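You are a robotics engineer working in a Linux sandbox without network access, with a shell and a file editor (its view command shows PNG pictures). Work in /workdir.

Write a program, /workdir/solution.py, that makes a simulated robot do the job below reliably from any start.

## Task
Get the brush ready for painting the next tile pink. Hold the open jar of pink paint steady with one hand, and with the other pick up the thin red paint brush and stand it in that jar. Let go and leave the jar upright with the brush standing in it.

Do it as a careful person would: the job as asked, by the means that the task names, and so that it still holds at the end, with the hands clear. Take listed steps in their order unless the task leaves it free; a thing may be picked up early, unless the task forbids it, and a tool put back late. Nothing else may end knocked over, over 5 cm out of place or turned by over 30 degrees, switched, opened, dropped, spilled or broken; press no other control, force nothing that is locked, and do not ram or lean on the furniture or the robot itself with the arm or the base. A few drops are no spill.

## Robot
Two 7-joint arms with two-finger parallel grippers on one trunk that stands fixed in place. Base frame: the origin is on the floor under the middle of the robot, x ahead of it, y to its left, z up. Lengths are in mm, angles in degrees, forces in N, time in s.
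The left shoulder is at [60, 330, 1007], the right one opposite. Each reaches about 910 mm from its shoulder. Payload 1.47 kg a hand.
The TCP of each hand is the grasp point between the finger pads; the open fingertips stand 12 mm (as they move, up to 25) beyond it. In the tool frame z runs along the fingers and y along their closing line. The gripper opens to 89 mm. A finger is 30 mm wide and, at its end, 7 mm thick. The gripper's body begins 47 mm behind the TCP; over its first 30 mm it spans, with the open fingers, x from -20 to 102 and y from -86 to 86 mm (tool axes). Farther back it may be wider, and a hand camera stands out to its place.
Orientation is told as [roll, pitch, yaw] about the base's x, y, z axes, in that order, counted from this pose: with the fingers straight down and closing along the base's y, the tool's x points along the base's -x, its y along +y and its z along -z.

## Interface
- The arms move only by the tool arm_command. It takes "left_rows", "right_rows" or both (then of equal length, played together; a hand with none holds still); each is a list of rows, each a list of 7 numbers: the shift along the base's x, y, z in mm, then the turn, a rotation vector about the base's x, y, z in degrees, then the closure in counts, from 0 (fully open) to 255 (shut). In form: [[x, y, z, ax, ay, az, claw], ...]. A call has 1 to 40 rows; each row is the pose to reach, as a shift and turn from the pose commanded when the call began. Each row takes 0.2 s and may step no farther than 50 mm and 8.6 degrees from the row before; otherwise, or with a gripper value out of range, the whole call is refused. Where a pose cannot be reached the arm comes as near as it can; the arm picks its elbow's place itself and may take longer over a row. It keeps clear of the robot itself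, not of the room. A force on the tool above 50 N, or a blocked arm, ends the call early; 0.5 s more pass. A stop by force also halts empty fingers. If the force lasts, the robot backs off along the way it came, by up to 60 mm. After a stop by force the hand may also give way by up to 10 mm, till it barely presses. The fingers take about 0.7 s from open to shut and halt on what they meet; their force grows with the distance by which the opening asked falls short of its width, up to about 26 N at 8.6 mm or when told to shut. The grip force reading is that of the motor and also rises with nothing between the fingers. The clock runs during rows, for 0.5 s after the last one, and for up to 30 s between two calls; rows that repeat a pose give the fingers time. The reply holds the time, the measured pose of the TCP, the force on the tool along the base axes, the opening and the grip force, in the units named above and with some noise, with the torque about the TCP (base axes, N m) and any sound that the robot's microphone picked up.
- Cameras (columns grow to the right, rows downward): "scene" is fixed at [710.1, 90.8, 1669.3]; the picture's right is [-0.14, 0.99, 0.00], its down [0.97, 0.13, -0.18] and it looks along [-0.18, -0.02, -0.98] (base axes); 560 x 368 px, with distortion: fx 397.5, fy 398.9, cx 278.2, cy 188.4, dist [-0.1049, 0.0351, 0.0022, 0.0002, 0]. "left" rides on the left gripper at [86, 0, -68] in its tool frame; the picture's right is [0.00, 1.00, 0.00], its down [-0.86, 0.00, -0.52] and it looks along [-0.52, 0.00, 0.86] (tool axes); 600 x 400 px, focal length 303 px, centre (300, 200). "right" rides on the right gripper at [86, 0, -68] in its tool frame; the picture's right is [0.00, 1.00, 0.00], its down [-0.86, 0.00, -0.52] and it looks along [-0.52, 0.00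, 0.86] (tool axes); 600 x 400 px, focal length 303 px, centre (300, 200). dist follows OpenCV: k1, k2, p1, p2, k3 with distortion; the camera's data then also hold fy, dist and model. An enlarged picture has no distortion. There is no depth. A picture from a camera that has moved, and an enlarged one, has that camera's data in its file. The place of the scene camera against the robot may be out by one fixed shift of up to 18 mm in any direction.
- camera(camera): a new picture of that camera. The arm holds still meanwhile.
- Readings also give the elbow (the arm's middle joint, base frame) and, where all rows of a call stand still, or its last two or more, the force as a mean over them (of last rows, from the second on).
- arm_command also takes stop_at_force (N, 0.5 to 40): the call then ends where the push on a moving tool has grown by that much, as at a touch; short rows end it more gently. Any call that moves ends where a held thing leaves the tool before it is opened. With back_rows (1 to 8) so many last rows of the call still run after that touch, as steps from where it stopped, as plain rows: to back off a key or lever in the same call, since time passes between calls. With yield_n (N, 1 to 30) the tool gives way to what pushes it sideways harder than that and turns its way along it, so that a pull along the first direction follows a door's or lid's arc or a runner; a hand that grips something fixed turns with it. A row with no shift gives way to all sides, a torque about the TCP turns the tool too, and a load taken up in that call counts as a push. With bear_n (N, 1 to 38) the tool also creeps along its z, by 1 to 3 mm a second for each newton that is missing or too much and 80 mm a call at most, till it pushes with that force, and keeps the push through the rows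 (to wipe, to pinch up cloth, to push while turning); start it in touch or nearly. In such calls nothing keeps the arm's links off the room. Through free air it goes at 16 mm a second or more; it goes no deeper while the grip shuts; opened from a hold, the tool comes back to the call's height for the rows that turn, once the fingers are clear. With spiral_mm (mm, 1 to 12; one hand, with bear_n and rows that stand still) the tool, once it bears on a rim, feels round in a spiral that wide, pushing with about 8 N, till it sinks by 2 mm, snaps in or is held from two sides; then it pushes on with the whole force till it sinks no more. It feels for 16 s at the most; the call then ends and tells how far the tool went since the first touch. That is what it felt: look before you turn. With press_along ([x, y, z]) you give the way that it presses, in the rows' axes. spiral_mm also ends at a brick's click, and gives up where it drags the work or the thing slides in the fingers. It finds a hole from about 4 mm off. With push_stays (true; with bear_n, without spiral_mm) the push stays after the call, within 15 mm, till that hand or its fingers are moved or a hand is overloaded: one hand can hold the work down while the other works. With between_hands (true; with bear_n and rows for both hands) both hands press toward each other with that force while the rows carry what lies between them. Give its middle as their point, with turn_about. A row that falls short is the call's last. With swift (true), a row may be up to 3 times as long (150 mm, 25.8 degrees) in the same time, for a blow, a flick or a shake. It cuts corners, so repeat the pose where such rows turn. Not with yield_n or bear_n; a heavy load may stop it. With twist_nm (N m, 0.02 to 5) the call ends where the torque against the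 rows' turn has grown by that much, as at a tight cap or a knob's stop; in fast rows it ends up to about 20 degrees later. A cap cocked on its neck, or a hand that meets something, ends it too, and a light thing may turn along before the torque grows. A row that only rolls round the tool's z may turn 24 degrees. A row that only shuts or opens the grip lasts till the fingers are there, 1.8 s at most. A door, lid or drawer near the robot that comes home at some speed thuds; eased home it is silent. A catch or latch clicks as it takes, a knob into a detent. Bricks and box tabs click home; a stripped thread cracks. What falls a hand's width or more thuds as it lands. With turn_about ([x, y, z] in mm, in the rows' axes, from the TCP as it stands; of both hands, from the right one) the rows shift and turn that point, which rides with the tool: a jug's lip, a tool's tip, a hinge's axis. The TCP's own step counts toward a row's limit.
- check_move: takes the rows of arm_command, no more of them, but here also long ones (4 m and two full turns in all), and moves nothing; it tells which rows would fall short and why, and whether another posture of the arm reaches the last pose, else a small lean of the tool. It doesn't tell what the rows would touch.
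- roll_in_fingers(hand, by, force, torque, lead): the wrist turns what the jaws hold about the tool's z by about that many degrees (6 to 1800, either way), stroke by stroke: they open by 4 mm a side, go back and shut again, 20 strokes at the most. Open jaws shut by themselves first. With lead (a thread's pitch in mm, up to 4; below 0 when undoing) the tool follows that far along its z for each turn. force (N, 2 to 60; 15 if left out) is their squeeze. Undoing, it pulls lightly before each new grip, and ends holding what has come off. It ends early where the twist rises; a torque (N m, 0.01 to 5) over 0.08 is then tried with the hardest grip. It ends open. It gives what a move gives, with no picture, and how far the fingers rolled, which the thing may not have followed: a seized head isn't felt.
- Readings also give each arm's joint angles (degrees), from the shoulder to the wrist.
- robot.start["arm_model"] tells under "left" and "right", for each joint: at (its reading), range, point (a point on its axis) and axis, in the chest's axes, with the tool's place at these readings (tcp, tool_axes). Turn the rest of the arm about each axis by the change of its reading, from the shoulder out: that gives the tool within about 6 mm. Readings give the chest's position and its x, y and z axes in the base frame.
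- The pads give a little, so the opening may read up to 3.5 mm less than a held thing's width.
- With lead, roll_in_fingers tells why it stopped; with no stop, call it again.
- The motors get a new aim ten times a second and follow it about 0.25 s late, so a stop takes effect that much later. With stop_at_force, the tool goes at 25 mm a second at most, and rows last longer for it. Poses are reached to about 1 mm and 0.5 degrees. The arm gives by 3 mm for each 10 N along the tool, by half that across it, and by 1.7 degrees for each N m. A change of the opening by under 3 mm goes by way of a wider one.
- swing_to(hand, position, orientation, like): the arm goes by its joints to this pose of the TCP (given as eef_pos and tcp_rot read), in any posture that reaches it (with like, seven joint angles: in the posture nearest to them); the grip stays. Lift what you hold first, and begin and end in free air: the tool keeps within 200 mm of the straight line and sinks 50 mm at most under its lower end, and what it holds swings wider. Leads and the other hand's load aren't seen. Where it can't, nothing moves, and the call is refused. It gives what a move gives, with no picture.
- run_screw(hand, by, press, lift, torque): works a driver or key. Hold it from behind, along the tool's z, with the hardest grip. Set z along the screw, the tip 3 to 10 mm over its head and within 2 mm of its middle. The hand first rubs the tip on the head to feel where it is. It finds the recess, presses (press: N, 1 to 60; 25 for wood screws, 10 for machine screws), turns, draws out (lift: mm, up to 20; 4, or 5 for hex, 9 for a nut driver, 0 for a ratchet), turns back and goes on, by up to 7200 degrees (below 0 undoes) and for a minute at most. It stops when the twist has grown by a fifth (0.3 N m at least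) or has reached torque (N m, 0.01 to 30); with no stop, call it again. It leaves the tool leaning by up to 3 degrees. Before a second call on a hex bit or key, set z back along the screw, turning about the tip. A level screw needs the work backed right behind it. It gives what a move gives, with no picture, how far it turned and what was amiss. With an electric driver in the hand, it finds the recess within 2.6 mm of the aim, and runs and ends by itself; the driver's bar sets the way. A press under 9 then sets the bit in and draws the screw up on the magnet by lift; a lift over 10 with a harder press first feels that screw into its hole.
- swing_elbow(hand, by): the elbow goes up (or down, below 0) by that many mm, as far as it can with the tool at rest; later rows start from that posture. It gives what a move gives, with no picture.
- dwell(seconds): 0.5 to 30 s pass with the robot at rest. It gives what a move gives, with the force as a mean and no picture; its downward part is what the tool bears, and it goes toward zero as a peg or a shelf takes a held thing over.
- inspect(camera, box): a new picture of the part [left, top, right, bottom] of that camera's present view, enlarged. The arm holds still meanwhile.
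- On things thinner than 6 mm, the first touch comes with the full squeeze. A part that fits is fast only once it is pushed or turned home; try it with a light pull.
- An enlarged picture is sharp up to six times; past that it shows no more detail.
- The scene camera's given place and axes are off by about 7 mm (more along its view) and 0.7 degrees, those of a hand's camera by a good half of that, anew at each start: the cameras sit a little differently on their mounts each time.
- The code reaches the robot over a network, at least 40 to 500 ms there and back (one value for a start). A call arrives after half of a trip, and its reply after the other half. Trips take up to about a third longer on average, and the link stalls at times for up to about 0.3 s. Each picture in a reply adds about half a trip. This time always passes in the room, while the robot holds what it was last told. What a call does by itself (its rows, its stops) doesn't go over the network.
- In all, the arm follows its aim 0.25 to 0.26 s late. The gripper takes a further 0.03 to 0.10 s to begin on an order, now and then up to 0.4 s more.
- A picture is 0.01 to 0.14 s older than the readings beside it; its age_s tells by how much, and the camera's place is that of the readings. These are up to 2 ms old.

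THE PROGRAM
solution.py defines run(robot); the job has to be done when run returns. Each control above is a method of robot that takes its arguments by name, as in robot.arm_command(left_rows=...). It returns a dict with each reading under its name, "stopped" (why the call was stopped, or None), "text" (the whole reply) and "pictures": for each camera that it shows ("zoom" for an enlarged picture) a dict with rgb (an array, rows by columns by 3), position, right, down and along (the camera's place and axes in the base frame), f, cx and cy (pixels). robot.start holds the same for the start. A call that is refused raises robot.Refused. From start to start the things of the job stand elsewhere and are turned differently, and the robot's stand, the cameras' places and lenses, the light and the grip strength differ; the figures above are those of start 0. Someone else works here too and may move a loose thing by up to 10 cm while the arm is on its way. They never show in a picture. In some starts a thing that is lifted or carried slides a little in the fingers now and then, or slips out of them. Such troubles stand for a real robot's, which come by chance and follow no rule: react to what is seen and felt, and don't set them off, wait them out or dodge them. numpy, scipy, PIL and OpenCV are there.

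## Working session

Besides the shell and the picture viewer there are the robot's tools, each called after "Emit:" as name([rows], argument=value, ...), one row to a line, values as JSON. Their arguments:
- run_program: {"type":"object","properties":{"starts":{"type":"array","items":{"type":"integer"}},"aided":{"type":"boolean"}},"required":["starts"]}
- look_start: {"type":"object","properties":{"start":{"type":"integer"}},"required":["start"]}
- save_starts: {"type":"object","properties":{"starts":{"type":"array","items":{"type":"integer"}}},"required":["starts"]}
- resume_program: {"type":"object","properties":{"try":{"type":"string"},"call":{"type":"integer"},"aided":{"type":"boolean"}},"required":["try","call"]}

Start 0 reads:
time: 0.0
left_eef_pos: [407.5, 219.1, 1061.4]
left_tcp_rot: [0.0, 0.0, 0.0]
left_contact_force: [0.4, 0.5, -0.9]
left_moment: [0.03, 0.0, -0.04]
left_finger_gap: 88.6
left_grasp_force: 0.0
left_joint angles: [90.5, -43.7, -50.7, 121.1, -32.3, 90.1, -130.9]
left_elbow: [101.9, 507.9, 1239.6]
right_eef_pos: [385.6, -68.3, 1064.4]
right_tcp_rot: [0.0, 0.0, 0.0]
right_contact_force: [0.0, 0.7, 0.1]
right_moment: [-0.02, 0.0, 0.02]
right_finger_gap: 88.7
right_grasp_force: 0.1
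right_joint angles: [38.9, -12.0, -0.1, 113.6, 0.0, 78.3, -141.2]
right_elbow: [53.7, -334.6, 1303.7]
chest position: [0.0, 0.1, 1007.0]
chest axes: [[1.0, 0.0002, 0.0], [-0.0002, 1.0, 0.0], [0.0, 0.0, 1.0]]
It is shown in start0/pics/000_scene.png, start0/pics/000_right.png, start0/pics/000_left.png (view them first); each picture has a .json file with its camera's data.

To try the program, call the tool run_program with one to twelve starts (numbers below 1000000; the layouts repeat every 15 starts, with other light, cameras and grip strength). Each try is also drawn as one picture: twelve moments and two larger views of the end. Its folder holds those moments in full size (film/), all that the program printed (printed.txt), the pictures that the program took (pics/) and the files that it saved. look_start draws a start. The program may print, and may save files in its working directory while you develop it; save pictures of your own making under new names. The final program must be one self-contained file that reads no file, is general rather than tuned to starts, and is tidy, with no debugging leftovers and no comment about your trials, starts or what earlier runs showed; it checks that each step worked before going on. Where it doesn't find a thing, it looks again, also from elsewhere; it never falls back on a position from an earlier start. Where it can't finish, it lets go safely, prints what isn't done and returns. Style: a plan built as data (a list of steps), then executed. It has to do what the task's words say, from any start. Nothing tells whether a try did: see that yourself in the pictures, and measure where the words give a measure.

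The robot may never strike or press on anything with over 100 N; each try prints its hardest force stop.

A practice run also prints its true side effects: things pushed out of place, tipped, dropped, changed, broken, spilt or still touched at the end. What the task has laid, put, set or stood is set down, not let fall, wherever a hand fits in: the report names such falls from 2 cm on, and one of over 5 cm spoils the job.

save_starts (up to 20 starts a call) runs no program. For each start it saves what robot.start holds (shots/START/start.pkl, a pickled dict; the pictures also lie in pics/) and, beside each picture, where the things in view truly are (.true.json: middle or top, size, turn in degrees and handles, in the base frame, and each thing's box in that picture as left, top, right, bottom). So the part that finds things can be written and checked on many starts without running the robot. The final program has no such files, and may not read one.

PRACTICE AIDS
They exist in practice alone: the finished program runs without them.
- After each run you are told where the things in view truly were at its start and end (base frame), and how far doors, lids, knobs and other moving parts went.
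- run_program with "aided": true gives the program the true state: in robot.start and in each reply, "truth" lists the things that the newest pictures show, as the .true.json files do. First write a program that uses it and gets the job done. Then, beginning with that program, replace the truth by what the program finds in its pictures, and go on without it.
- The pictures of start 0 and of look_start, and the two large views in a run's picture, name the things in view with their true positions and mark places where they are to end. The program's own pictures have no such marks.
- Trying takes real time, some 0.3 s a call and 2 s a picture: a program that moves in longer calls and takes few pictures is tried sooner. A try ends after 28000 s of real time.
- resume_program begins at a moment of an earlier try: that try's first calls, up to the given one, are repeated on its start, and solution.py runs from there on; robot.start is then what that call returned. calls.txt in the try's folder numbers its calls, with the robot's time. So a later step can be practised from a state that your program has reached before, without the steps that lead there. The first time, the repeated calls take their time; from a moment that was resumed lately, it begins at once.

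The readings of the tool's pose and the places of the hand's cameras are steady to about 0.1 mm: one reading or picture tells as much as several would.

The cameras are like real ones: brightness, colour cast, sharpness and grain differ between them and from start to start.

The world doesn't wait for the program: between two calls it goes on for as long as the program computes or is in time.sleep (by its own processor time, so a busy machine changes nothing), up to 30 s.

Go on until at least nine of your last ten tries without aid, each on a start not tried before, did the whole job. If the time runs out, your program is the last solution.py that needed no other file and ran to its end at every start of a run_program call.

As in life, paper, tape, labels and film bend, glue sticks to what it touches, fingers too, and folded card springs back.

```bash
cd /workdir; ls -laR . | head -50; cat start0/pics/*.json; nproc; python3 -V; python3 -c "import cv2, scipy, numpy; print(cv2.__version__, scipy.__version__, numpy.__version__)"
```

```text
.:
total 16
drwxr-xr-x  4 agent agent 4096 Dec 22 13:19 .
drwxr-xr-x 22 root  root  4096 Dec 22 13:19 ..
drwxr-xr-x  2 agent agent 4096 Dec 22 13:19 pics
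drwxr-xr-x  3 agent agent 4096 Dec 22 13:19 start0

./pics:
total 8
drwxr-xr-x 2 agent agent 4096 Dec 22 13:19 .
drwxr-xr-x 4 agent agent 4096 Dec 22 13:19 ..

./start0:
total 12
drwxr-xr-x 3 agent agent 4096 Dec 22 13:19 .
drwxr-xr-x 4 agent agent 4096 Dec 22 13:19 ..
drwxr-xr-x 2 agent agent 4096 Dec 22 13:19 pics

./start0/pics:
total 1056
drwxr-xr-x 2 agent agent   4096 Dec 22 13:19 .
drwxr-xr-x 3 agent agent   4096 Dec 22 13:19 ..
-rw-r--r-- 1 agent agent    193 Jan  1  1970 000_left.json
-rw-r--r-- 1 agent agent 392618 Jan  1  1970 000_left.png
-rw-r--r-- 1 agent agent    191 Jan  1  1970 000_right.json
-rw-r--r-- 1 agent agent 330557 Jan  1  1970 000_right.png
-rw-r--r-- 1 agent agent    273 Jan  1  1970 000_scene.json
-rw-r--r-- 1 agent agent 333772 Jan  1  1970 000_scene.png
{"position": [321.8, 219.4, 1128.5], "right": [-0.0007, 1.0, 0.0001], "down": [0.8559, 0.0005, 0.5172], "along": [0.5172, 0.0004, -0.8559], "f": 303.4, "cx": 300.0, "cy": 200.0, "age_s": 0.044}{"position": [299.4, -68.1, 1133.4], "right": [-0.0004, 1.0, -0.0], "down": [0.8555, 0.0004, 0.5177], "along": [0.5177, 0.0002, -0.8555], "f": 303.4, "cx": 300.0, "cy": 200.0, "age_s": 0.027}{"position": [710.1, 90.8, 1669.3], "right": [-0.1365, 0.9906, 0.0], "down": [0.9742, 0.1342, -0.1816], "along": [-0.1799, -0.0248, -0.9834], "f": 397.5, "cx": 278.2, "cy": 188.4, "fy": 398.9, "dist": [-0.1049, 0.0351, 0.0022, 0.0002, 0], "model": "radial", "age_s": 0.038}2
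Python 3.13.15
4.12.0 1.16.1 2.3.5
```

View /workdir/start0/pics/000_scene.png

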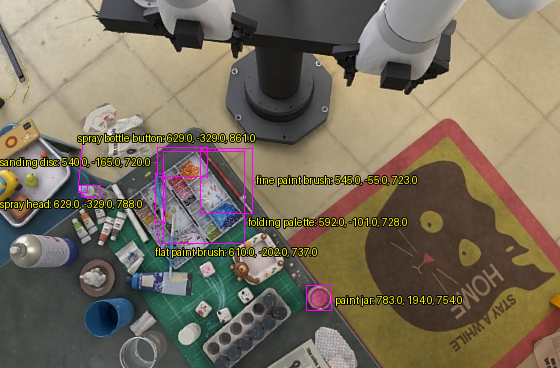

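View /workdir/start0/pics/000_right.png

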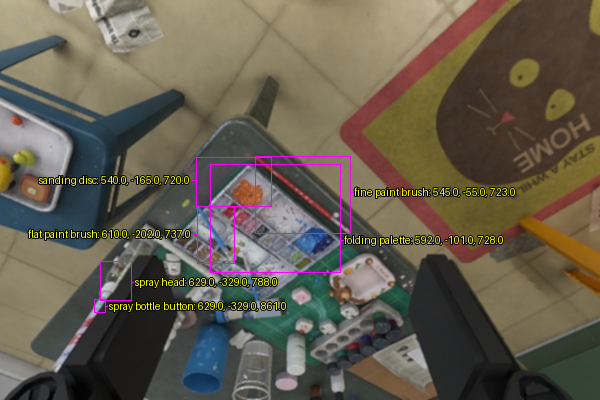

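View /workdir/start0/pics/000_left.png

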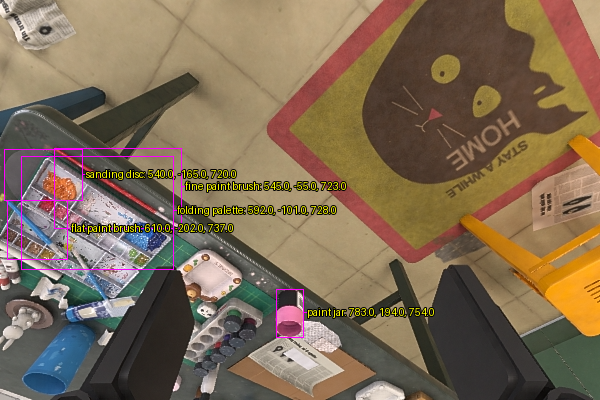

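Emit:
save_starts(starts=[0,1,2,3,4,5,6,7,8,9,10,11,12,13,14,15,16,17,18,19])

```text
shots/0: start.pkl, pics/000_scene.true.json, pics/000_right.true.json, pics/000_left.true.json
shots/1: start.pkl, pics/000_scene.true.json, pics/000_right.true.json, pics/000_left.true.json
shots/2: start.pkl, pics/000_scene.true.json, pics/000_right.true.json, pics/000_left.true.json
shots/3: start.pkl, pics/000_scene.true.json, pics/000_right.true.json, pics/000_left.true.json
shots/4: start.pkl, pics/000_scene.true.json, pics/000_right.true.json, pics/000_left.true.json
shots/5: start.pkl, pics/000_scene.true.json, pics/000_right.true.json, pics/000_left.true.json
shots/6: start.pkl, pics/000_scene.true.json, pics/000_right.true.json, pics/000_left.true.json
shots/7: start.pkl, pics/000_scene.true.json, pics/000_right.true.json, pics/000_left.true.json
shots/8: start.pkl, pics/000_scene.true.json, pics/000_right.true.json, pics/000_left.true.json
shots/9: start.pkl, pics/000_scene.true.json, pics/000_right.true.json, pics/000_left.true.json
shots/10: start.pkl, pics/000_scene.true.json, pics/000_right.true.json, pics/000_left.true.json
shots/11: start.pkl, pics/000_scene.true.json, pics/000_right.true.json, pics/000_left.true.json
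shots/12: start.pkl, pics/000_scene.true.json, pics/000_right.true.json, pics/000_left.true.json
shots/13: start.pkl, pics/000_scene.true.json, pics/000_right.true.json, pics/000_left.true.json
shots/14: start.pkl, pics/000_scene.true.json, pics/000_right.true.json, pics/000_left.true.json
shots/15: start.pkl, pics/000_scene.true.json, pics/000_right.true.json, pics/000_left.true.json
shots/16: start.pkl, pics/000_scene.true.json, pics/000_right.true.json, pics/000_left.true.json
shots/17: start.pkl, pics/000_scene.true.json, pics/000_right.true.json, pics/000_left.true.json
shots/18: start.pkl, pics/000_scene.true.json, pics/000_right.true.json, pics/000_left.true.json
shots/19: start.pkl, pics/000_scene.true.json, pics/000_right.true.json, pics/000_left.true.json
```

```bash
cd /workdir; ls -R shots/0; cat shots/0/pics/000_scene.true.json; echo; python3 -c "
import pickle
d=pickle.load(open('shots/0/start.pkl','rb'))
for k,v in d.items():
    if k=='pictures':
        for c,p in v.items(): print(c,{a:(b if a!='rgb' else b.shape) for a,b in p.items()})
    else: print(k,':',v)
"
```

```text
shots/0:
pics
start.pkl

shots/0/pics:
000_left.json
000_left.png
000_left.true.json
000_right.json
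000_right.png
000_right.true.json
000_scene.json
000_scene.png
000_scene.true.json
{"time_s": 0.0, "things": [{"name": "paint jar", "centre": [783.0, 194.0, 754.0], "size": [49.0, 49.0, 69.0], "yaw": 128.0, "tilt": 0, "foot_top_z": [720.0, 789.0], "box": [306, 285, 331, 310]}, {"name": "fine paint brush", "centre": [545.0, -55.0, 723.0], "size": [6.0, 6.0, 203.0], "yaw": -43.0, "tilt": 90, "foot_top_z": [720.0, 727.0], "box": [200, 148, 252, 213]}, {"name": "sanding disc", "centre": [540.0, -165.0, 720.0], "size": [125.0, 125.0, 0.0], "yaw": -135.0, "tilt": 0, "foot_top_z": [720.0, 721.0], "box": [157, 147, 207, 176]}, {"name": "folding palette", "centre": [592.0, -101.0, 728.0], "size": [203.0, 98.0, 11.0], "yaw": -135.0, "tilt": 0, "foot_top_z": [723.0, 733.0], "box": [163, 151, 244, 243]}, {"name": "spray bottle button", "centre": [629.0, -329.0, 861.0], "moves": "slides", "axis": [0.0, 0.0, -1.0], "now": -0.0, "shut_open": [0.0, 4.0], "box": [78, 185, 87, 192]}, {"name": "flat paint brush", "centre": [610.0, -202.0, 737.0], "size": [8.0, 8.0, 122.0], "yaw": -70.0, "tilt": 90, "foot_top_z": [732.0, 742.0], "box": [155, 173, 165, 222]}, {"name": "spray head", "centre": [629.0, -329.0, 788.0], "size": [24.0, 24.0, 126.0], "yaw": -115.0, "tilt": 0, "foot_top_z": [725.0, 851.0], "box": [81, 185, 100, 196]}]}
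stopped : None
text : time: 0.0
left_eef_pos: [407.5, 219.1, 1061.4]
left_tcp_rot: [0.0, 0.0, 0.0]
left_contact_force: [0.4, 0.5, -0.9]
left_moment: [0.03, 0.0, -0.04]
left_finger_gap: 88.6
left_grasp_force: 0.0
left_joint angles: [90.5, -43.7, -50.7, 121.1, -32.3, 90.1, -130.9]
left_elbow: [101.9, 507.9, 1239.6]
right_eef_pos: [385.6, -68.3, 1064.4]
right_tcp_rot: [0.0, 0.0, 0.0]
right_contact_force: [0.0, 0.7, 0.1]
right_moment: [-0.02, 0.0, 0.02]
right_finger_gap: 88.7
right_grasp_force: 0.1
right_joint angles: [38.9, -12.0, -0.1, 113.6, 0.0, 78.3, -141.2]
right_elbow: [53.7, -334.6, 1303.7]
chest position: [0.0, 0.1, 1007.0]
chest axes: [[1.0, 0.0002, 0.0], [-0.0002, 1.0, 0.0], [0.0, 0.0, 1.0]]
time : 0.0
left_eef_pos : [407.5, 219.1, 1061.4]
left_tcp_rot : [0.0, 0.0, 0.0]
left_contact_force : [0.4, 0.5, -0.9]
left_moment : [0.03, 0.0, -0.04]
left_finger_gap : 88.6
left_grasp_force : 0.0
left_joint angles : [90.5, -43.7, -50.7, 121.1, -32.3, 90.1, -130.9]
left_elbow : [101.9, 507.9, 1239.6]
right_eef_pos : [385.6, -68.3, 1064.4]
right_tcp_rot : [0.0, 0.0, 0.0]
right_contact_force : [0.0, 0.7, 0.1]
right_moment : [-0.02, 0.0, 0.02]
right_finger_gap : 88.7
right_grasp_force : 0.1
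right_joint angles : [38.9, -12.0, -0.1, 113.6, 0.0, 78.3, -141.2]
right_elbow : [53.7, -334.6, 1303.7]
chest position : [0.0, 0.1, 1007.0]
chest axes : [[1.0, 0.0002, 0.0], [-0.0002, 1.0, 0.0], [0.0, 0.0, 1.0]]
scene {'position': array([ 710.1,   90.8, 1669.3]), 'right': array([-0.1365,  0.9906,  0.    ]), 'down': array([ 0.9742,  0.1342, -0.1816]), 'along': array([-0.1799, -0.0248, -0.9834]), 'f': 397.5, 'cx': 278.2, 'cy': 188.4, 'fy': 398.9, 'dist': array([-0.1049,  0.0351,  0.0022,  0.0002,  0.    ]), 'model': 'radial', 'age_s': 0.038, 'rgb': (368, 560, 3)}
right {'position': array([ 299.4,  -68.1, 1133.4]), 'right': array([-4.e-04,  1.e+00, -0.e+00]), 'down': array([8.555e-01, 4.000e-04, 5.177e-01]), 'along': array([ 5.177e-01,  2.000e-04, -8.555e-01]), 'f': 303.4, 'cx': 300.0, 'cy': 200.0, 'age_s': 0.027, 'rgb': (400, 600, 3)}
left {'position': array([ 321.8,  219.4, 1128.5]), 'right': array([-7.e-04,  1.e+00,  1.e-04]), 'down': array([8.559e-01, 5.000e-04, 5.172e-01]), 'along': array([ 5.172e-01,  4.000e-04, -8.559e-01]), 'f': 303.4, 'cx': 300.0, 'cy': 200.0, 'age_s': 0.044, 'rgb': (400, 600, 3)}
arm_model : {'left': {'at': [90.53, -43.67, -50.67, 121.05, -32.27, 90.11, -130.94], 'range': [[-175.0, 175.0], [-116.0, 118.0], [-175.0, 175.0], [-3.0, 181.0], [-175.0, 175.0], [-95.0, 178.0], [-175.0, 175.0]], 'point': [[60.0, 330.0, 0.0], [60.0, 330.0, 0.0], [61.9, 532.3, 211.9], [102.3, 507.9, 234.9], [358.0, 276.5, 301.1], [358.0, 276.5, 301.1], [407.8, 219.1, 204.1]], 'axis': [[0.0, 0.0, -1.0], [1.0, -0.0093, 0.0], [-0.0064, -0.6905, -0.7233], [0.639, 0.5535, -0.5341], [-0.6556, 0.7551, -0.0019], [0.7551, 0.6556, -0.0002], [0.0002, 0.0001, 1.0]], 'slides': [False, False, False, False, False, False, False], 'tcp': [407.8, 219.1, 54.3], 'tool_axes': [[-1.0, -0.0005, 0.0002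], [-0.0005, 1.0, -0.0001], [-0.0002, -0.0001, -1.0]]}, 'right': {'at': [38.91, -11.95, -0.11, 113.62, -0.02, 78.34, -141.2], 'range': [[-175.0, 175.0], [-116.0, 118.0], [-175.0, 175.0], [-3.0, 181.0], [-175.0, 175.0], [-95.0, 178.0], [-175.0, 175.0]], 'point': [[60.0, -330.0, 0.0], [60.0, -330.0, 0.0], [12.8, -368.1, 286.6], [52.8, -335.9, 297.5], [326.4, -115.9, 304.2], [326.4, -115.9, 304.2], [385.6, -68.3, 207.2]], 'axis': [[0.0, 0.0, 1.0], [-0.6281, 0.7781, 0.0], [-0.1612, -0.1301, 0.9783], [-0.6267, 0.7792, 0.0004], [0.7631, 0.6138, -0.2021], [-0.6268, 0.7792, 0.0], [0.0, 0.0, -1.0]], 'slides': [False, False, False, False, False, False, False], 'tcp': [385.6, -68.3, 57.4], 'tool_axes': [[-1.0, -0.0002, 0.0], [-0.0002, 1.0, 0.0], [0.0, 0.0, -1.0]]}}
```

```bash
cd /workdir; python3 -c "
import pickle,json
for s in range(20):
    d=pickle.load(open(f'shots/{s}/start.pkl','rb'))
    T={}
    for c in ['scene','left','right']:
        j=json.load(open(f'shots/{s}/pics/000_{c}.true.json'))
        if isinstance(j,dict): j=j.get('things',j)
        for t in j: T.setdefault(t['name'],t)
    print(s,d['left_eef_pos'],d['right_eef_pos'],d['chest position'],d['pictures']['scene']['position'])
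    for n,t in T.items():
        if 'brush' in n or 'jar' in n: print('   ',t)
    print('   ',list(T))
"
```

```text
0 [407.5, 219.1, 1061.4] [385.6, -68.3, 1064.4] [0.0, 0.1, 1007.0] [ 710.1   90.8 1669.3]
    {'name': 'paint jar', 'centre': [783.0, 194.0, 754.0], 'size': [49.0, 49.0, 69.0], 'yaw': 128.0, 'tilt': 0, 'foot_top_z': [720.0, 789.0], 'box': [306, 285, 331, 310]}
    {'name': 'fine paint brush', 'centre': [545.0, -55.0, 723.0], 'size': [6.0, 6.0, 203.0], 'yaw': -43.0, 'tilt': 90, 'foot_top_z': [720.0, 727.0], 'box': [200, 148, 252, 213]}
    {'name': 'flat paint brush', 'centre': [610.0, -202.0, 737.0], 'size': [8.0, 8.0, 122.0], 'yaw': -70.0, 'tilt': 90, 'foot_top_z': [732.0, 742.0], 'box': [155, 173, 165, 222]}
    ['paint jar', 'fine paint brush', 'sanding disc', 'folding palette', 'spray bottle button', 'flat paint brush', 'spray head']
1 [365.1, 142.0, 1081.5] [430.8, -169.7, 1008.9] [-0.1, 0.0, 1006.9] [ 401.   146.  1677.1]
    {'name': 'paint jar', 'centre': [779.0, 120.0, 754.0], 'size': [49.0, 49.0, 69.0], 'yaw': -119.0, 'tilt': 0, 'foot_top_z': [720.0, 789.0], 'box': [153, 182, 183, 213]}
    {'name': 'fine paint brush', 'centre': [545.0, -126.0, 723.0], 'size': [6.0, 6.0, 203.0], 'yaw': -43.0, 'tilt': 90, 'foot_top_z': [720.0, 727.0], 'box': [279, 201, 371, 203]}
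    {'name': 'flat paint brush', 'centre': [610.0, -273.0, 737.0], 'size': [8.0, 8.0, 122.0], 'yaw': -70.0, 'tilt': 90, 'foot_top_z': [732.0, 742.0], 'box': [326, 126, 375, 149]}
    {'name': 'round paint brush', 'centre': [717.0, -223.0, 736.0], 'size': [7.0, 7.0, 149.0], 'yaw': 97.0, 'tilt': 90, 'foot_top_z': [732.0, 741.0], 'box': [277, 102, 328, 139]}
    ['paint jar', 'fine paint brush', 'sanding disc', 'folding palette', 'spray bottle button', 'flat paint brush', 'spray head', 'palette lid', 'spray bottle', 'marker', 'round paint brush', 'marker cap', 'cutting mat', 'paint tube', 'bear dish', 'piglet tile']
2 [415.8, 203.4, 1084.6] [460.2, -175.4, 1037.9] [0.0, 0.1, 1007.2] [ 719.2  -21.  1671.4]
    {'name': 'paint jar', 'centre': [805.0, 128.0, 756.0], 'size': [49.0, 49.0, 69.0], 'yaw': -84.0, 'tilt': 3, 'foot_top_z': [720.0, 792.0], 'box': [343, 296, 374, 321]}
    {'name': 'fine paint brush', 'centre': [545.0, -126.0, 723.0], 'size': [6.0, 6.0, 203.0], 'yaw': -43.0, 'tilt': 90, 'foot_top_z': [720.0, 727.0], 'box': [180, 194, 256, 240]}
    {'name': 'flat paint brush', 'centre': [610.0, -273.0, 737.0], 'size': [8.0, 8.0, 122.0], 'yaw': -70.0, 'tilt': 90, 'foot_top_z': [732.0, 742.0], 'box': [143, 236, 172, 284]}
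    {'name': 'round paint brush', 'centre': [717.0, -223.0, 736.0], 'size': [7.0, 7.0, 149.0], 'yaw': 97.0, 'tilt': 90, 'foot_top_z': [732.0, 741.0], 'box': [177, 270, 199, 338]}
    ['paint jar', 'fine paint brush', 'spray bottle button', 'sanding disc', 'folding palette', 'spray head', 'flat paint brush', 'palette lid', 'spray bottle', 'marker', 'round paint brush', 'marker cap', 'cutting mat', 'paint tube', 'piglet tile', 'bear dish']
3 [428.0, 176.2, 1046.8] [440.6, -141.6, 1046.8] [-0.1, 0.1, 1006.9] [ 722.    98.6 1674.8]
    {'name': 'paint jar', 'centre': [809.0, 134.0, 754.0], 'size': [49.0, 49.0, 69.0], 'yaw': -147.0, 'tilt': 0, 'foot_top_z': [720.0, 789.0], 'box': [257, 290, 277, 312]}
    {'name': 'fine paint brush', 'centre': [545.0, -126.0, 723.0], 'size': [6.0, 6.0, 203.0], 'yaw': -43.0, 'tilt': 90, 'foot_top_z': [720.0, 727.0], 'box': [224, 137, 245, 202]}
    {'name': 'flat paint brush', 'centre': [610.0, -273.0, 737.0], 'size': [8.0, 8.0, 122.0], 'yaw': -70.0, 'tilt': 90, 'foot_top_z': [732.0, 742.0], 'box': [172, 141, 183, 182]}
    {'name': 'round paint brush', 'centre': [717.0, -224.0, 736.0], 'size': [7.0, 7.0, 149.0], 'yaw': 97.0, 'tilt': 90, 'foot_top_z': [732.0, 741.0], 'box': [159, 179, 183, 228]}
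    ['paint jar', 'fine paint brush', 'sanding disc', 'folding palette', 'spray bottle button', 'flat paint brush', 'spray head', 'palette lid', 'spray bottle', 'round paint brush', 'marker', 'bear dish', 'marker cap', 'cutting mat', 'piglet tile']
4 [415.3, 204.5, 1080.7] [469.9, -139.9, 1001.0] [0.1, -0.0, 1006.9] [ 747.1  138.9 1659.4]
    {'name': 'paint jar', 'centre': [796.0, 125.0, 756.0], 'size': [49.0, 49.0, 69.0], 'yaw': -40.0, 'tilt': 3, 'foot_top_z': [719.0, 792.0], 'box': [247, 301, 269, 324]}
    {'name': 'fine paint brush', 'centre': [545.0, -126.0, 723.0], 'size': [6.0, 6.0, 203.0], 'yaw': -43.0, 'tilt': 90, 'foot_top_z': [720.0, 727.0], 'box': [228, 139, 243, 210]}
    {'name': 'flat paint brush', 'centre': [610.0, -273.0, 737.0], 'size': [8.0, 8.0, 122.0], 'yaw': -70.0, 'tilt': 90, 'foot_top_z': [732.0, 742.0], 'box': [167, 140, 184, 182]}
    {'name': 'round paint brush', 'centre': [717.0, -223.0, 736.0], 'size': [7.0, 7.0, 149.0], 'yaw': 97.0, 'tilt': 90, 'foot_top_z': [732.0, 741.0], 'box': [149, 180, 180, 230]}
    ['paint jar', 'fine paint brush', 'folding palette', 'sanding disc', 'flat paint brush', 'spray bottle button', 'spray head', 'palette lid', 'round paint brush', 'spray bottle', 'marker', 'bear dish', 'marker cap', 'cutting mat', 'piglet tile', 'paint tube']
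5 [415.8, 202.9, 1055.4] [405.7, -222.8, 1053.4] [0.0, 0.1, 1007.0] [ 728.6  -57.4 1636.1]
    {'name': 'paint jar', 'centre': [738.0, 78.0, 754.0], 'size': [49.0, 49.0, 69.0], 'yaw': 169.0, 'tilt': 0, 'foot_top_z': [720.0, 789.0], 'box': [336, 296, 365, 322]}
    {'name': 'fine paint brush', 'centre': [510.0, -161.0, 723.0], 'size': [6.0, 6.0, 203.0], 'yaw': -43.0, 'tilt': 90, 'foot_top_z': [720.0, 727.0], 'box': [190, 185, 261, 241]}
    {'name': 'flat paint brush', 'centre': [575.0, -308.0, 737.0], 'size': [8.0, 8.0, 122.0], 'yaw': -70.0, 'tilt': 90, 'foot_top_z': [732.0, 742.0], 'box': [146, 222, 168, 274]}
    {'name': 'round paint brush', 'centre': [682.0, -259.0, 736.0], 'size': [7.0, 7.0, 149.0], 'yaw': 97.0, 'tilt': 90, 'foot_top_z': [732.0, 741.0], 'box': [176, 261, 189, 335]}
    ['paint jar', 'fine paint brush', 'spray bottle button', 'sanding disc', 'spray head', 'folding palette', 'flat paint brush', 'spray bottle', 'palette lid', 'marker', 'round paint brush', 'marker cap', 'paint tube']
6 [468.7, 220.1, 1004.9] [362.0, -149.0, 1106.9] [0.0, 0.2, 1007.1] [ 756.   101.7 1675.1]
    {'name': 'paint jar', 'centre': [841.0, 157.0, 756.0], 'size': [49.0, 49.0, 69.0], 'yaw': 127.0, 'tilt': 4, 'foot_top_z': [719.0, 793.0], 'box': [274, 294, 292, 315]}
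    {'name': 'fine paint brush', 'centre': [581.0, -90.0, 723.0], 'size': [6.0, 6.0, 203.0], 'yaw': -43.0, 'tilt': 90, 'foot_top_z': [720.0, 727.0], 'box': [231, 160, 255, 218]}
    ['paint jar', 'fine paint brush', 'sanding disc', 'spray bottle button']
7 [399.8, 233.4, 1038.5] [379.6, -95.4, 1109.8] [0.0, 0.2, 1007.0] [ 810.4   76.8 1661.7]
    {'name': 'paint jar', 'centre': [833.0, 173.0, 754.0], 'size': [49.0, 49.0, 69.0], 'yaw': 32.0, 'tilt': 0, 'foot_top_z': [720.0, 789.0], 'box': [309, 311, 333, 333]}
    {'name': 'fine paint brush', 'centre': [581.0, -91.0, 723.0], 'size': [6.0, 6.0, 203.0], 'yaw': -43.0, 'tilt': 90, 'foot_top_z': [720.0, 727.0], 'box': [196, 186, 247, 241]}
    ['paint jar', 'fine paint brush', 'sanding disc']
8 [414.0, 207.1, 1044.4] [432.8, -164.1, 1002.4] [0.0, -0.1, 1007.0] [ 831.1   46.  1633.4]
    {'name': 'paint jar', 'centre': [803.0, 121.0, 756.0], 'size': [49.0, 49.0, 69.0], 'yaw': -19.0, 'tilt': 4, 'foot_top_z': [720.0, 792.0], 'box': [307, 316, 335, 342]}
    {'name': 'fine paint brush', 'centre': [545.0, -126.0, 723.0], 'size': [6.0, 6.0, 203.0], 'yaw': -43.0, 'tilt': 90, 'foot_top_z': [720.0, 727.0], 'box': [193, 178, 248, 238]}
    {'name': 'flat paint brush', 'centre': [610.0, -273.0, 737.0], 'size': [8.0, 8.0, 122.0], 'yaw': -70.0, 'tilt': 90, 'foot_top_z': [732.0, 742.0], 'box': [148, 204, 158, 253]}
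    {'name': 'round paint brush', 'centre': [717.0, -223.0, 736.0], 'size': [7.0, 7.0, 149.0], 'yaw': 97.0, 'tilt': 90, 'foot_top_z': [732.0, 741.0], 'box': [163, 243, 169, 311]}
    ['paint jar', 'fine paint brush', 'sanding disc', 'folding palette', 'flat paint brush', 'spray bottle button', 'spray head', 'palette lid', 'spray bottle', 'marker', 'round paint brush', 'marker cap', 'cutting mat', 'bear dish', 'piglet tile', 'paint tube']
9 [417.5, 199.6, 1059.8] [435.4, -157.3, 1018.8] [-0.0, -0.2, 1007.0] [ 478.5  113.  1693.7]
    {'name': 'paint jar', 'centre': [794.0, 131.0, 754.0], 'size': [49.0, 49.0, 69.0], 'yaw': 11.0, 'tilt': 0, 'foot_top_z': [720.0, 789.0], 'box': [136, 178, 167, 207]}
    {'name': 'fine paint brush', 'centre': [545.0, -126.0, 723.0], 'size': [6.0, 6.0, 203.0], 'yaw': -43.0, 'tilt': 90, 'foot_top_z': [720.0, 727.0], 'box': [274, 171, 367, 184]}
    {'name': 'flat paint brush', 'centre': [610.0, -273.0, 737.0], 'size': [8.0, 8.0, 122.0], 'yaw': -70.0, 'tilt': 90, 'foot_top_z': [732.0, 742.0], 'box': [313, 97, 366, 117]}
    {'name': 'round paint brush', 'centre': [717.0, -223.0, 736.0], 'size': [7.0, 7.0, 149.0], 'yaw': 97.0, 'tilt': 90, 'foot_top_z': [732.0, 741.0], 'box': [259, 78, 315, 112]}
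    ['paint jar', 'fine paint brush', 'sanding disc', 'folding palette', 'spray bottle button', 'flat paint brush', 'spray head', 'palette lid', 'spray bottle', 'marker', 'round paint brush', 'marker cap', 'bear dish', 'cutting mat', 'piglet tile', 'paint tube']
10 [421.0, 191.9, 1067.7] [425.5, -182.2, 1008.4] [-0.1, -0.1, 1007.1] [ 930.5   17.2 1944.4]
    {'name': 'paint jar', 'centre': [775.0, 119.0, 754.0], 'size': [49.0, 49.0, 69.0], 'yaw': -45.0, 'tilt': 0, 'foot_top_z': [720.0, 789.0], 'box': [310, 276, 331, 299]}
    {'name': 'fine paint brush', 'centre': [581.0, -90.0, 723.0], 'size': [6.0, 6.0, 203.0], 'yaw': -43.0, 'tilt': 90, 'foot_top_z': [720.0, 727.0], 'box': [226, 184, 273, 238]}
    {'name': 'flat paint brush', 'centre': [646.0, -238.0, 737.0], 'size': [8.0, 8.0, 122.0], 'yaw': -70.0, 'tilt': 90, 'foot_top_z': [732.0, 742.0], 'box': [187, 205, 197, 248]}
    {'name': 'round paint brush', 'centre': [752.0, -188.0, 736.0], 'size': [7.0, 7.0, 149.0], 'yaw': 97.0, 'tilt': 90, 'foot_top_z': [732.0, 741.0], 'box': [202, 239, 206, 296]}
    ['paint jar', 'fine paint brush', 'sanding disc', 'spray bottle button', 'spray head', 'folding palette', 'flat paint brush', 'spray bottle', 'palette lid', 'marker', 'round paint brush', 'marker cap', 'paint tube']
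11 [378.6, 99.0, 1072.6] [359.4, -155.3, 1090.0] [0.1, -0.0, 1007.1] [ 672.6  -13.  1672.3]
    {'name': 'paint jar', 'centre': [789.0, 50.0, 756.0], 'size': [49.0, 49.0, 69.0], 'yaw': -85.0, 'tilt': 4, 'foot_top_z': [719.0, 792.0], 'box': [270, 281, 291, 303]}
    {'name': 'fine paint brush', 'centre': [545.0, -197.0, 723.0], 'size': [6.0, 6.0, 203.0], 'yaw': -43.0, 'tilt': 90, 'foot_top_z': [720.0, 727.0], 'box': [212, 137, 244, 203]}
    ['paint jar', 'fine paint brush', 'sanding disc', 'folding palette']
12 [433.4, 162.2, 1051.9] [428.4, -175.5, 1013.0] [-0.1, -0.1, 1006.9] [ 599.3   26.9 1656.8]
    {'name': 'paint jar', 'centre': [731.0, 9.0, 757.0], 'size': [49.0, 49.0, 69.0], 'yaw': 43.0, 'tilt': 0, 'foot_top_z': [722.0, 791.0], 'box': [216, 285, 245, 313]}
    {'name': 'fine paint brush', 'centre': [510.0, -161.0, 723.0], 'size': [6.0, 6.0, 203.0], 'yaw': -43.0, 'tilt': 90, 'foot_top_z': [720.0, 727.0], 'box': [261, 117, 271, 213]}
    {'name': 'flat paint brush', 'centre': [575.0, -308.0, 737.0], 'size': [8.0, 8.0, 122.0], 'yaw': -70.0, 'tilt': 90, 'foot_top_z': [732.0, 742.0], 'box': [181, 104, 214, 152]}
    {'name': 'round paint brush', 'centre': [682.0, -259.0, 736.0], 'size': [7.0, 7.0, 149.0], 'yaw': 97.0, 'tilt': 90, 'foot_top_z': [732.0, 741.0], 'box': [145, 152, 197, 204]}
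    ['paint jar', 'fine paint brush', 'sanding disc', 'folding palette', 'flat paint brush', 'spray bottle button', 'spray head', 'palette lid', 'round paint brush', 'spray bottle', 'marker', 'bear dish', 'marker cap', 'cutting mat', 'piglet tile', 'paint tube']
13 [414.4, 205.9, 1082.3] [370.5, -126.5, 1089.7] [0.1, -0.0, 1007.0] [ 747.1  -91.8 1619.1]
    {'name': 'paint jar', 'centre': [750.0, 88.0, 756.0], 'size': [49.0, 49.0, 69.0], 'yaw': 84.0, 'tilt': 3, 'foot_top_z': [719.0, 792.0], 'box': [345, 289, 376, 320]}
    {'name': 'fine paint brush', 'centre': [545.0, -126.0, 723.0], 'size': [6.0, 6.0, 203.0], 'yaw': -43.0, 'tilt': 90, 'foot_top_z': [720.0, 727.0], 'box': [172, 249, 265, 277]}
    ['paint jar', 'fine paint brush', 'sanding disc', 'folding palette', 'spray bottle button']
14 [411.0, 212.3, 1049.7] [445.2, -126.4, 1037.3] [0.0, 0.0, 1007.0] [ 716.3   46.1 1649.4]
    {'name': 'paint jar', 'centre': [764.0, 172.0, 756.0], 'size': [49.0, 49.0, 69.0], 'yaw': -103.0, 'tilt': 3, 'foot_top_z': [719.0, 792.0], 'box': [324, 299, 352, 324]}
    {'name': 'fine paint brush', 'centre': [545.0, -55.0, 723.0], 'size': [6.0, 6.0, 203.0], 'yaw': -43.0, 'tilt': 90, 'foot_top_z': [720.0, 727.0], 'box': [199, 181, 264, 242]}
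    {'name': 'flat paint brush', 'centre': [610.0, -202.0, 737.0], 'size': [8.0, 8.0, 122.0], 'yaw': -70.0, 'tilt': 90, 'foot_top_z': [732.0, 742.0], 'box': [155, 214, 172, 266]}
    {'name': 'round paint brush', 'centre': [717.0, -153.0, 736.0], 'size': [7.0, 7.0, 149.0], 'yaw': 97.0, 'tilt': 90, 'foot_top_z': [732.0, 741.0], 'box': [180, 254, 188, 325]}
    ['paint jar', 'fine paint brush', 'spray bottle button', 'sanding disc', 'spray head', 'folding palette', 'flat paint brush', 'spray bottle', 'palette lid', 'marker', 'round paint brush', 'marker cap', 'paint tube', 'cutting mat', 'piglet tile']
15 [459.2, 273.0, 1033.4] [441.4, -138.0, 1043.5] [0.1, -0.0, 1006.9] [ 621.5  117.7 1687.7]
    {'name': 'paint jar', 'centre': [783.0, 194.0, 754.0], 'size': [49.0, 49.0, 69.0], 'yaw': 128.0, 'tilt': 0, 'foot_top_z': [720.0, 789.0], 'box': [261, 281, 280, 304]}
    {'name': 'fine paint brush', 'centre': [545.0, -55.0, 723.0], 'size': [6.0, 6.0, 203.0], 'yaw': -43.0, 'tilt': 90, 'foot_top_z': [720.0, 727.0], 'box': [234, 138, 252, 205]}
    {'name': 'flat paint brush', 'centre': [610.0, -202.0, 737.0], 'size': [8.0, 8.0, 122.0], 'yaw': -70.0, 'tilt': 90, 'foot_top_z': [732.0, 742.0], 'box': [181, 142, 193, 183]}
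    {'name': 'round paint brush', 'centre': [717.0, -153.0, 736.0], 'size': [7.0, 7.0, 149.0], 'yaw': 97.0, 'tilt': 90, 'foot_top_z': [732.0, 741.0], 'box': [168, 180, 193, 227]}
    ['paint jar', 'fine paint brush', 'spray bottle button', 'sanding disc', 'spray head', 'folding palette', 'flat paint brush', 'spray bottle', 'palette lid', 'marker', 'round paint brush', 'marker cap', 'paint tube', 'small tube cap', 'cutting mat']
16 [395.6, 240.4, 1041.2] [445.1, -125.9, 1015.3] [0.1, -0.2, 1006.9] [ 706.3   10.2 1669.1]
    {'name': 'paint jar', 'centre': [779.0, 120.0, 754.0], 'size': [49.0, 49.0, 69.0], 'yaw': -119.0, 'tilt': 0, 'foot_top_z': [720.0, 789.0], 'box': [318, 294, 343, 318]}
    {'name': 'fine paint brush', 'centre': [545.0, -126.0, 723.0], 'size': [6.0, 6.0, 203.0], 'yaw': -43.0, 'tilt': 90, 'foot_top_z': [720.0, 727.0], 'box': [193, 186, 254, 238]}
    {'name': 'flat paint brush', 'centre': [610.0, -273.0, 737.0], 'size': [8.0, 8.0, 122.0], 'yaw': -70.0, 'tilt': 90, 'foot_top_z': [732.0, 742.0], 'box': [154, 216, 171, 264]}
    {'name': 'round paint brush', 'centre': [717.0, -224.0, 736.0], 'size': [7.0, 7.0, 149.0], 'yaw': 97.0, 'tilt': 90, 'foot_top_z': [732.0, 741.0], 'box': [178, 253, 187, 317]}
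    ['paint jar', 'fine paint brush', 'sanding disc', 'folding palette', 'flat paint brush', 'spray bottle button', 'spray head', 'palette lid', 'round paint brush', 'spray bottle', 'bear dish', 'marker', 'cutting mat', 'marker cap', 'piglet tile', 'paint tube']
17 [430.1, 169.9, 1057.9] [418.6, -197.2, 1074.9] [-0.0, -0.1, 1007.0] [ 791.6  144.5 1641.3]
    {'name': 'paint jar', 'centre': [805.0, 128.0, 756.0], 'size': [49.0, 49.0, 69.0], 'yaw': -84.0, 'tilt': 3, 'foot_top_z': [720.0, 792.0], 'box': [257, 306, 278, 329]}
    {'name': 'fine paint brush', 'centre': [545.0, -126.0, 723.0], 'size': [6.0, 6.0, 203.0], 'yaw': -43.0, 'tilt': 90, 'foot_top_z': [720.0, 727.0], 'box': [228, 148, 247, 215]}
    {'name': 'flat paint brush', 'centre': [610.0, -273.0, 737.0], 'size': [8.0, 8.0, 122.0], 'yaw': -70.0, 'tilt': 90, 'foot_top_z': [732.0, 742.0], 'box': [172, 153, 186, 193]}
    ['paint jar', 'fine paint brush', 'spray bottle button', 'sanding disc', 'spray head', 'folding palette', 'flat paint brush', 'spray bottle', 'palette lid', 'marker']
18 [398.4, 235.6, 1075.2] [430.1, -170.6, 1065.9] [-0.1, -0.0, 1007.1] [ 786.8  157.8 1657.3]
    {'name': 'paint jar', 'centre': [809.0, 135.0, 754.0], 'size': [49.0, 49.0, 69.0], 'yaw': -147.0, 'tilt': 0, 'foot_top_z': [720.0, 789.0], 'box': [254, 305, 276, 327]}
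    {'name': 'fine paint brush', 'centre': [545.0, -126.0, 723.0], 'size': [6.0, 6.0, 203.0], 'yaw': -43.0, 'tilt': 90, 'foot_top_z': [720.0, 727.0], 'box': [233, 143, 248, 211]}
    {'name': 'flat paint brush', 'centre': [610.0, -273.0, 737.0], 'size': [8.0, 8.0, 122.0], 'yaw': -70.0, 'tilt': 90, 'foot_top_z': [732.0, 742.0], 'box': [174, 146, 190, 186]}
    {'name': 'round paint brush', 'centre': [717.0, -223.0, 736.0], 'size': [7.0, 7.0, 149.0], 'yaw': 97.0, 'tilt': 90, 'foot_top_z': [732.0, 741.0], 'box': [157, 183, 186, 231]}
    ['paint jar', 'fine paint brush', 'spray bottle button', 'sanding disc', 'folding palette', 'spray head', 'flat paint brush', 'palette lid', 'spray bottle', 'marker', 'round paint brush']
19 [403.6, 226.6, 1080.6] [363.5, -146.5, 1106.9] [-0.2, 0.0, 1006.9] [ 628.4  123.  1693.9]
    {'name': 'paint jar', 'centre': [796.0, 125.0, 756.0], 'size': [49.0, 49.0, 69.0], 'yaw': -40.0, 'tilt': 3, 'foot_top_z': [719.0, 792.0], 'box': [190, 298, 217, 324]}
    {'name': 'fine paint brush', 'centre': [545.0, -126.0, 723.0], 'size': [6.0, 6.0, 203.0], 'yaw': -43.0, 'tilt': 90, 'foot_top_z': [720.0, 727.0], 'box': [256, 133, 288, 209]}
    ['paint jar', 'fine paint brush', 'sanding disc', 'spray bottle button', 'folding palette']
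```

```bash
cd /workdir; mkdir -p v; python3 -c "
import pickle,numpy as np,cv2
for c in ['scene','left','right']:
  for part in range(2):
    ims=[]
    for s in range(part*9,part*9+9):
        d=pickle.load(open(f'shots/{s}/start.pkl','rb'))
        im=d['pictures'][c]['rgb'][:,:,::-1].copy()
        cv2.putText(im,str(s),(5,25),0,0.9,(0,255,255),2)
        ims.append(im)
    h=max(i.shape[0] for i in ims); w=max(i.shape[1] for i in ims)
    ims=[cv2.copyMakeBorder(i,0,h-i.shape[0],0,w-i.shape[1],0) for i in ims]
    cv2.imwrite(f'v/m_{c}{part}.png',np.vstack([np.hstack(ims[i*3:i*3+3]) for i in range(3)]))
"
```

```text
(no output)
```

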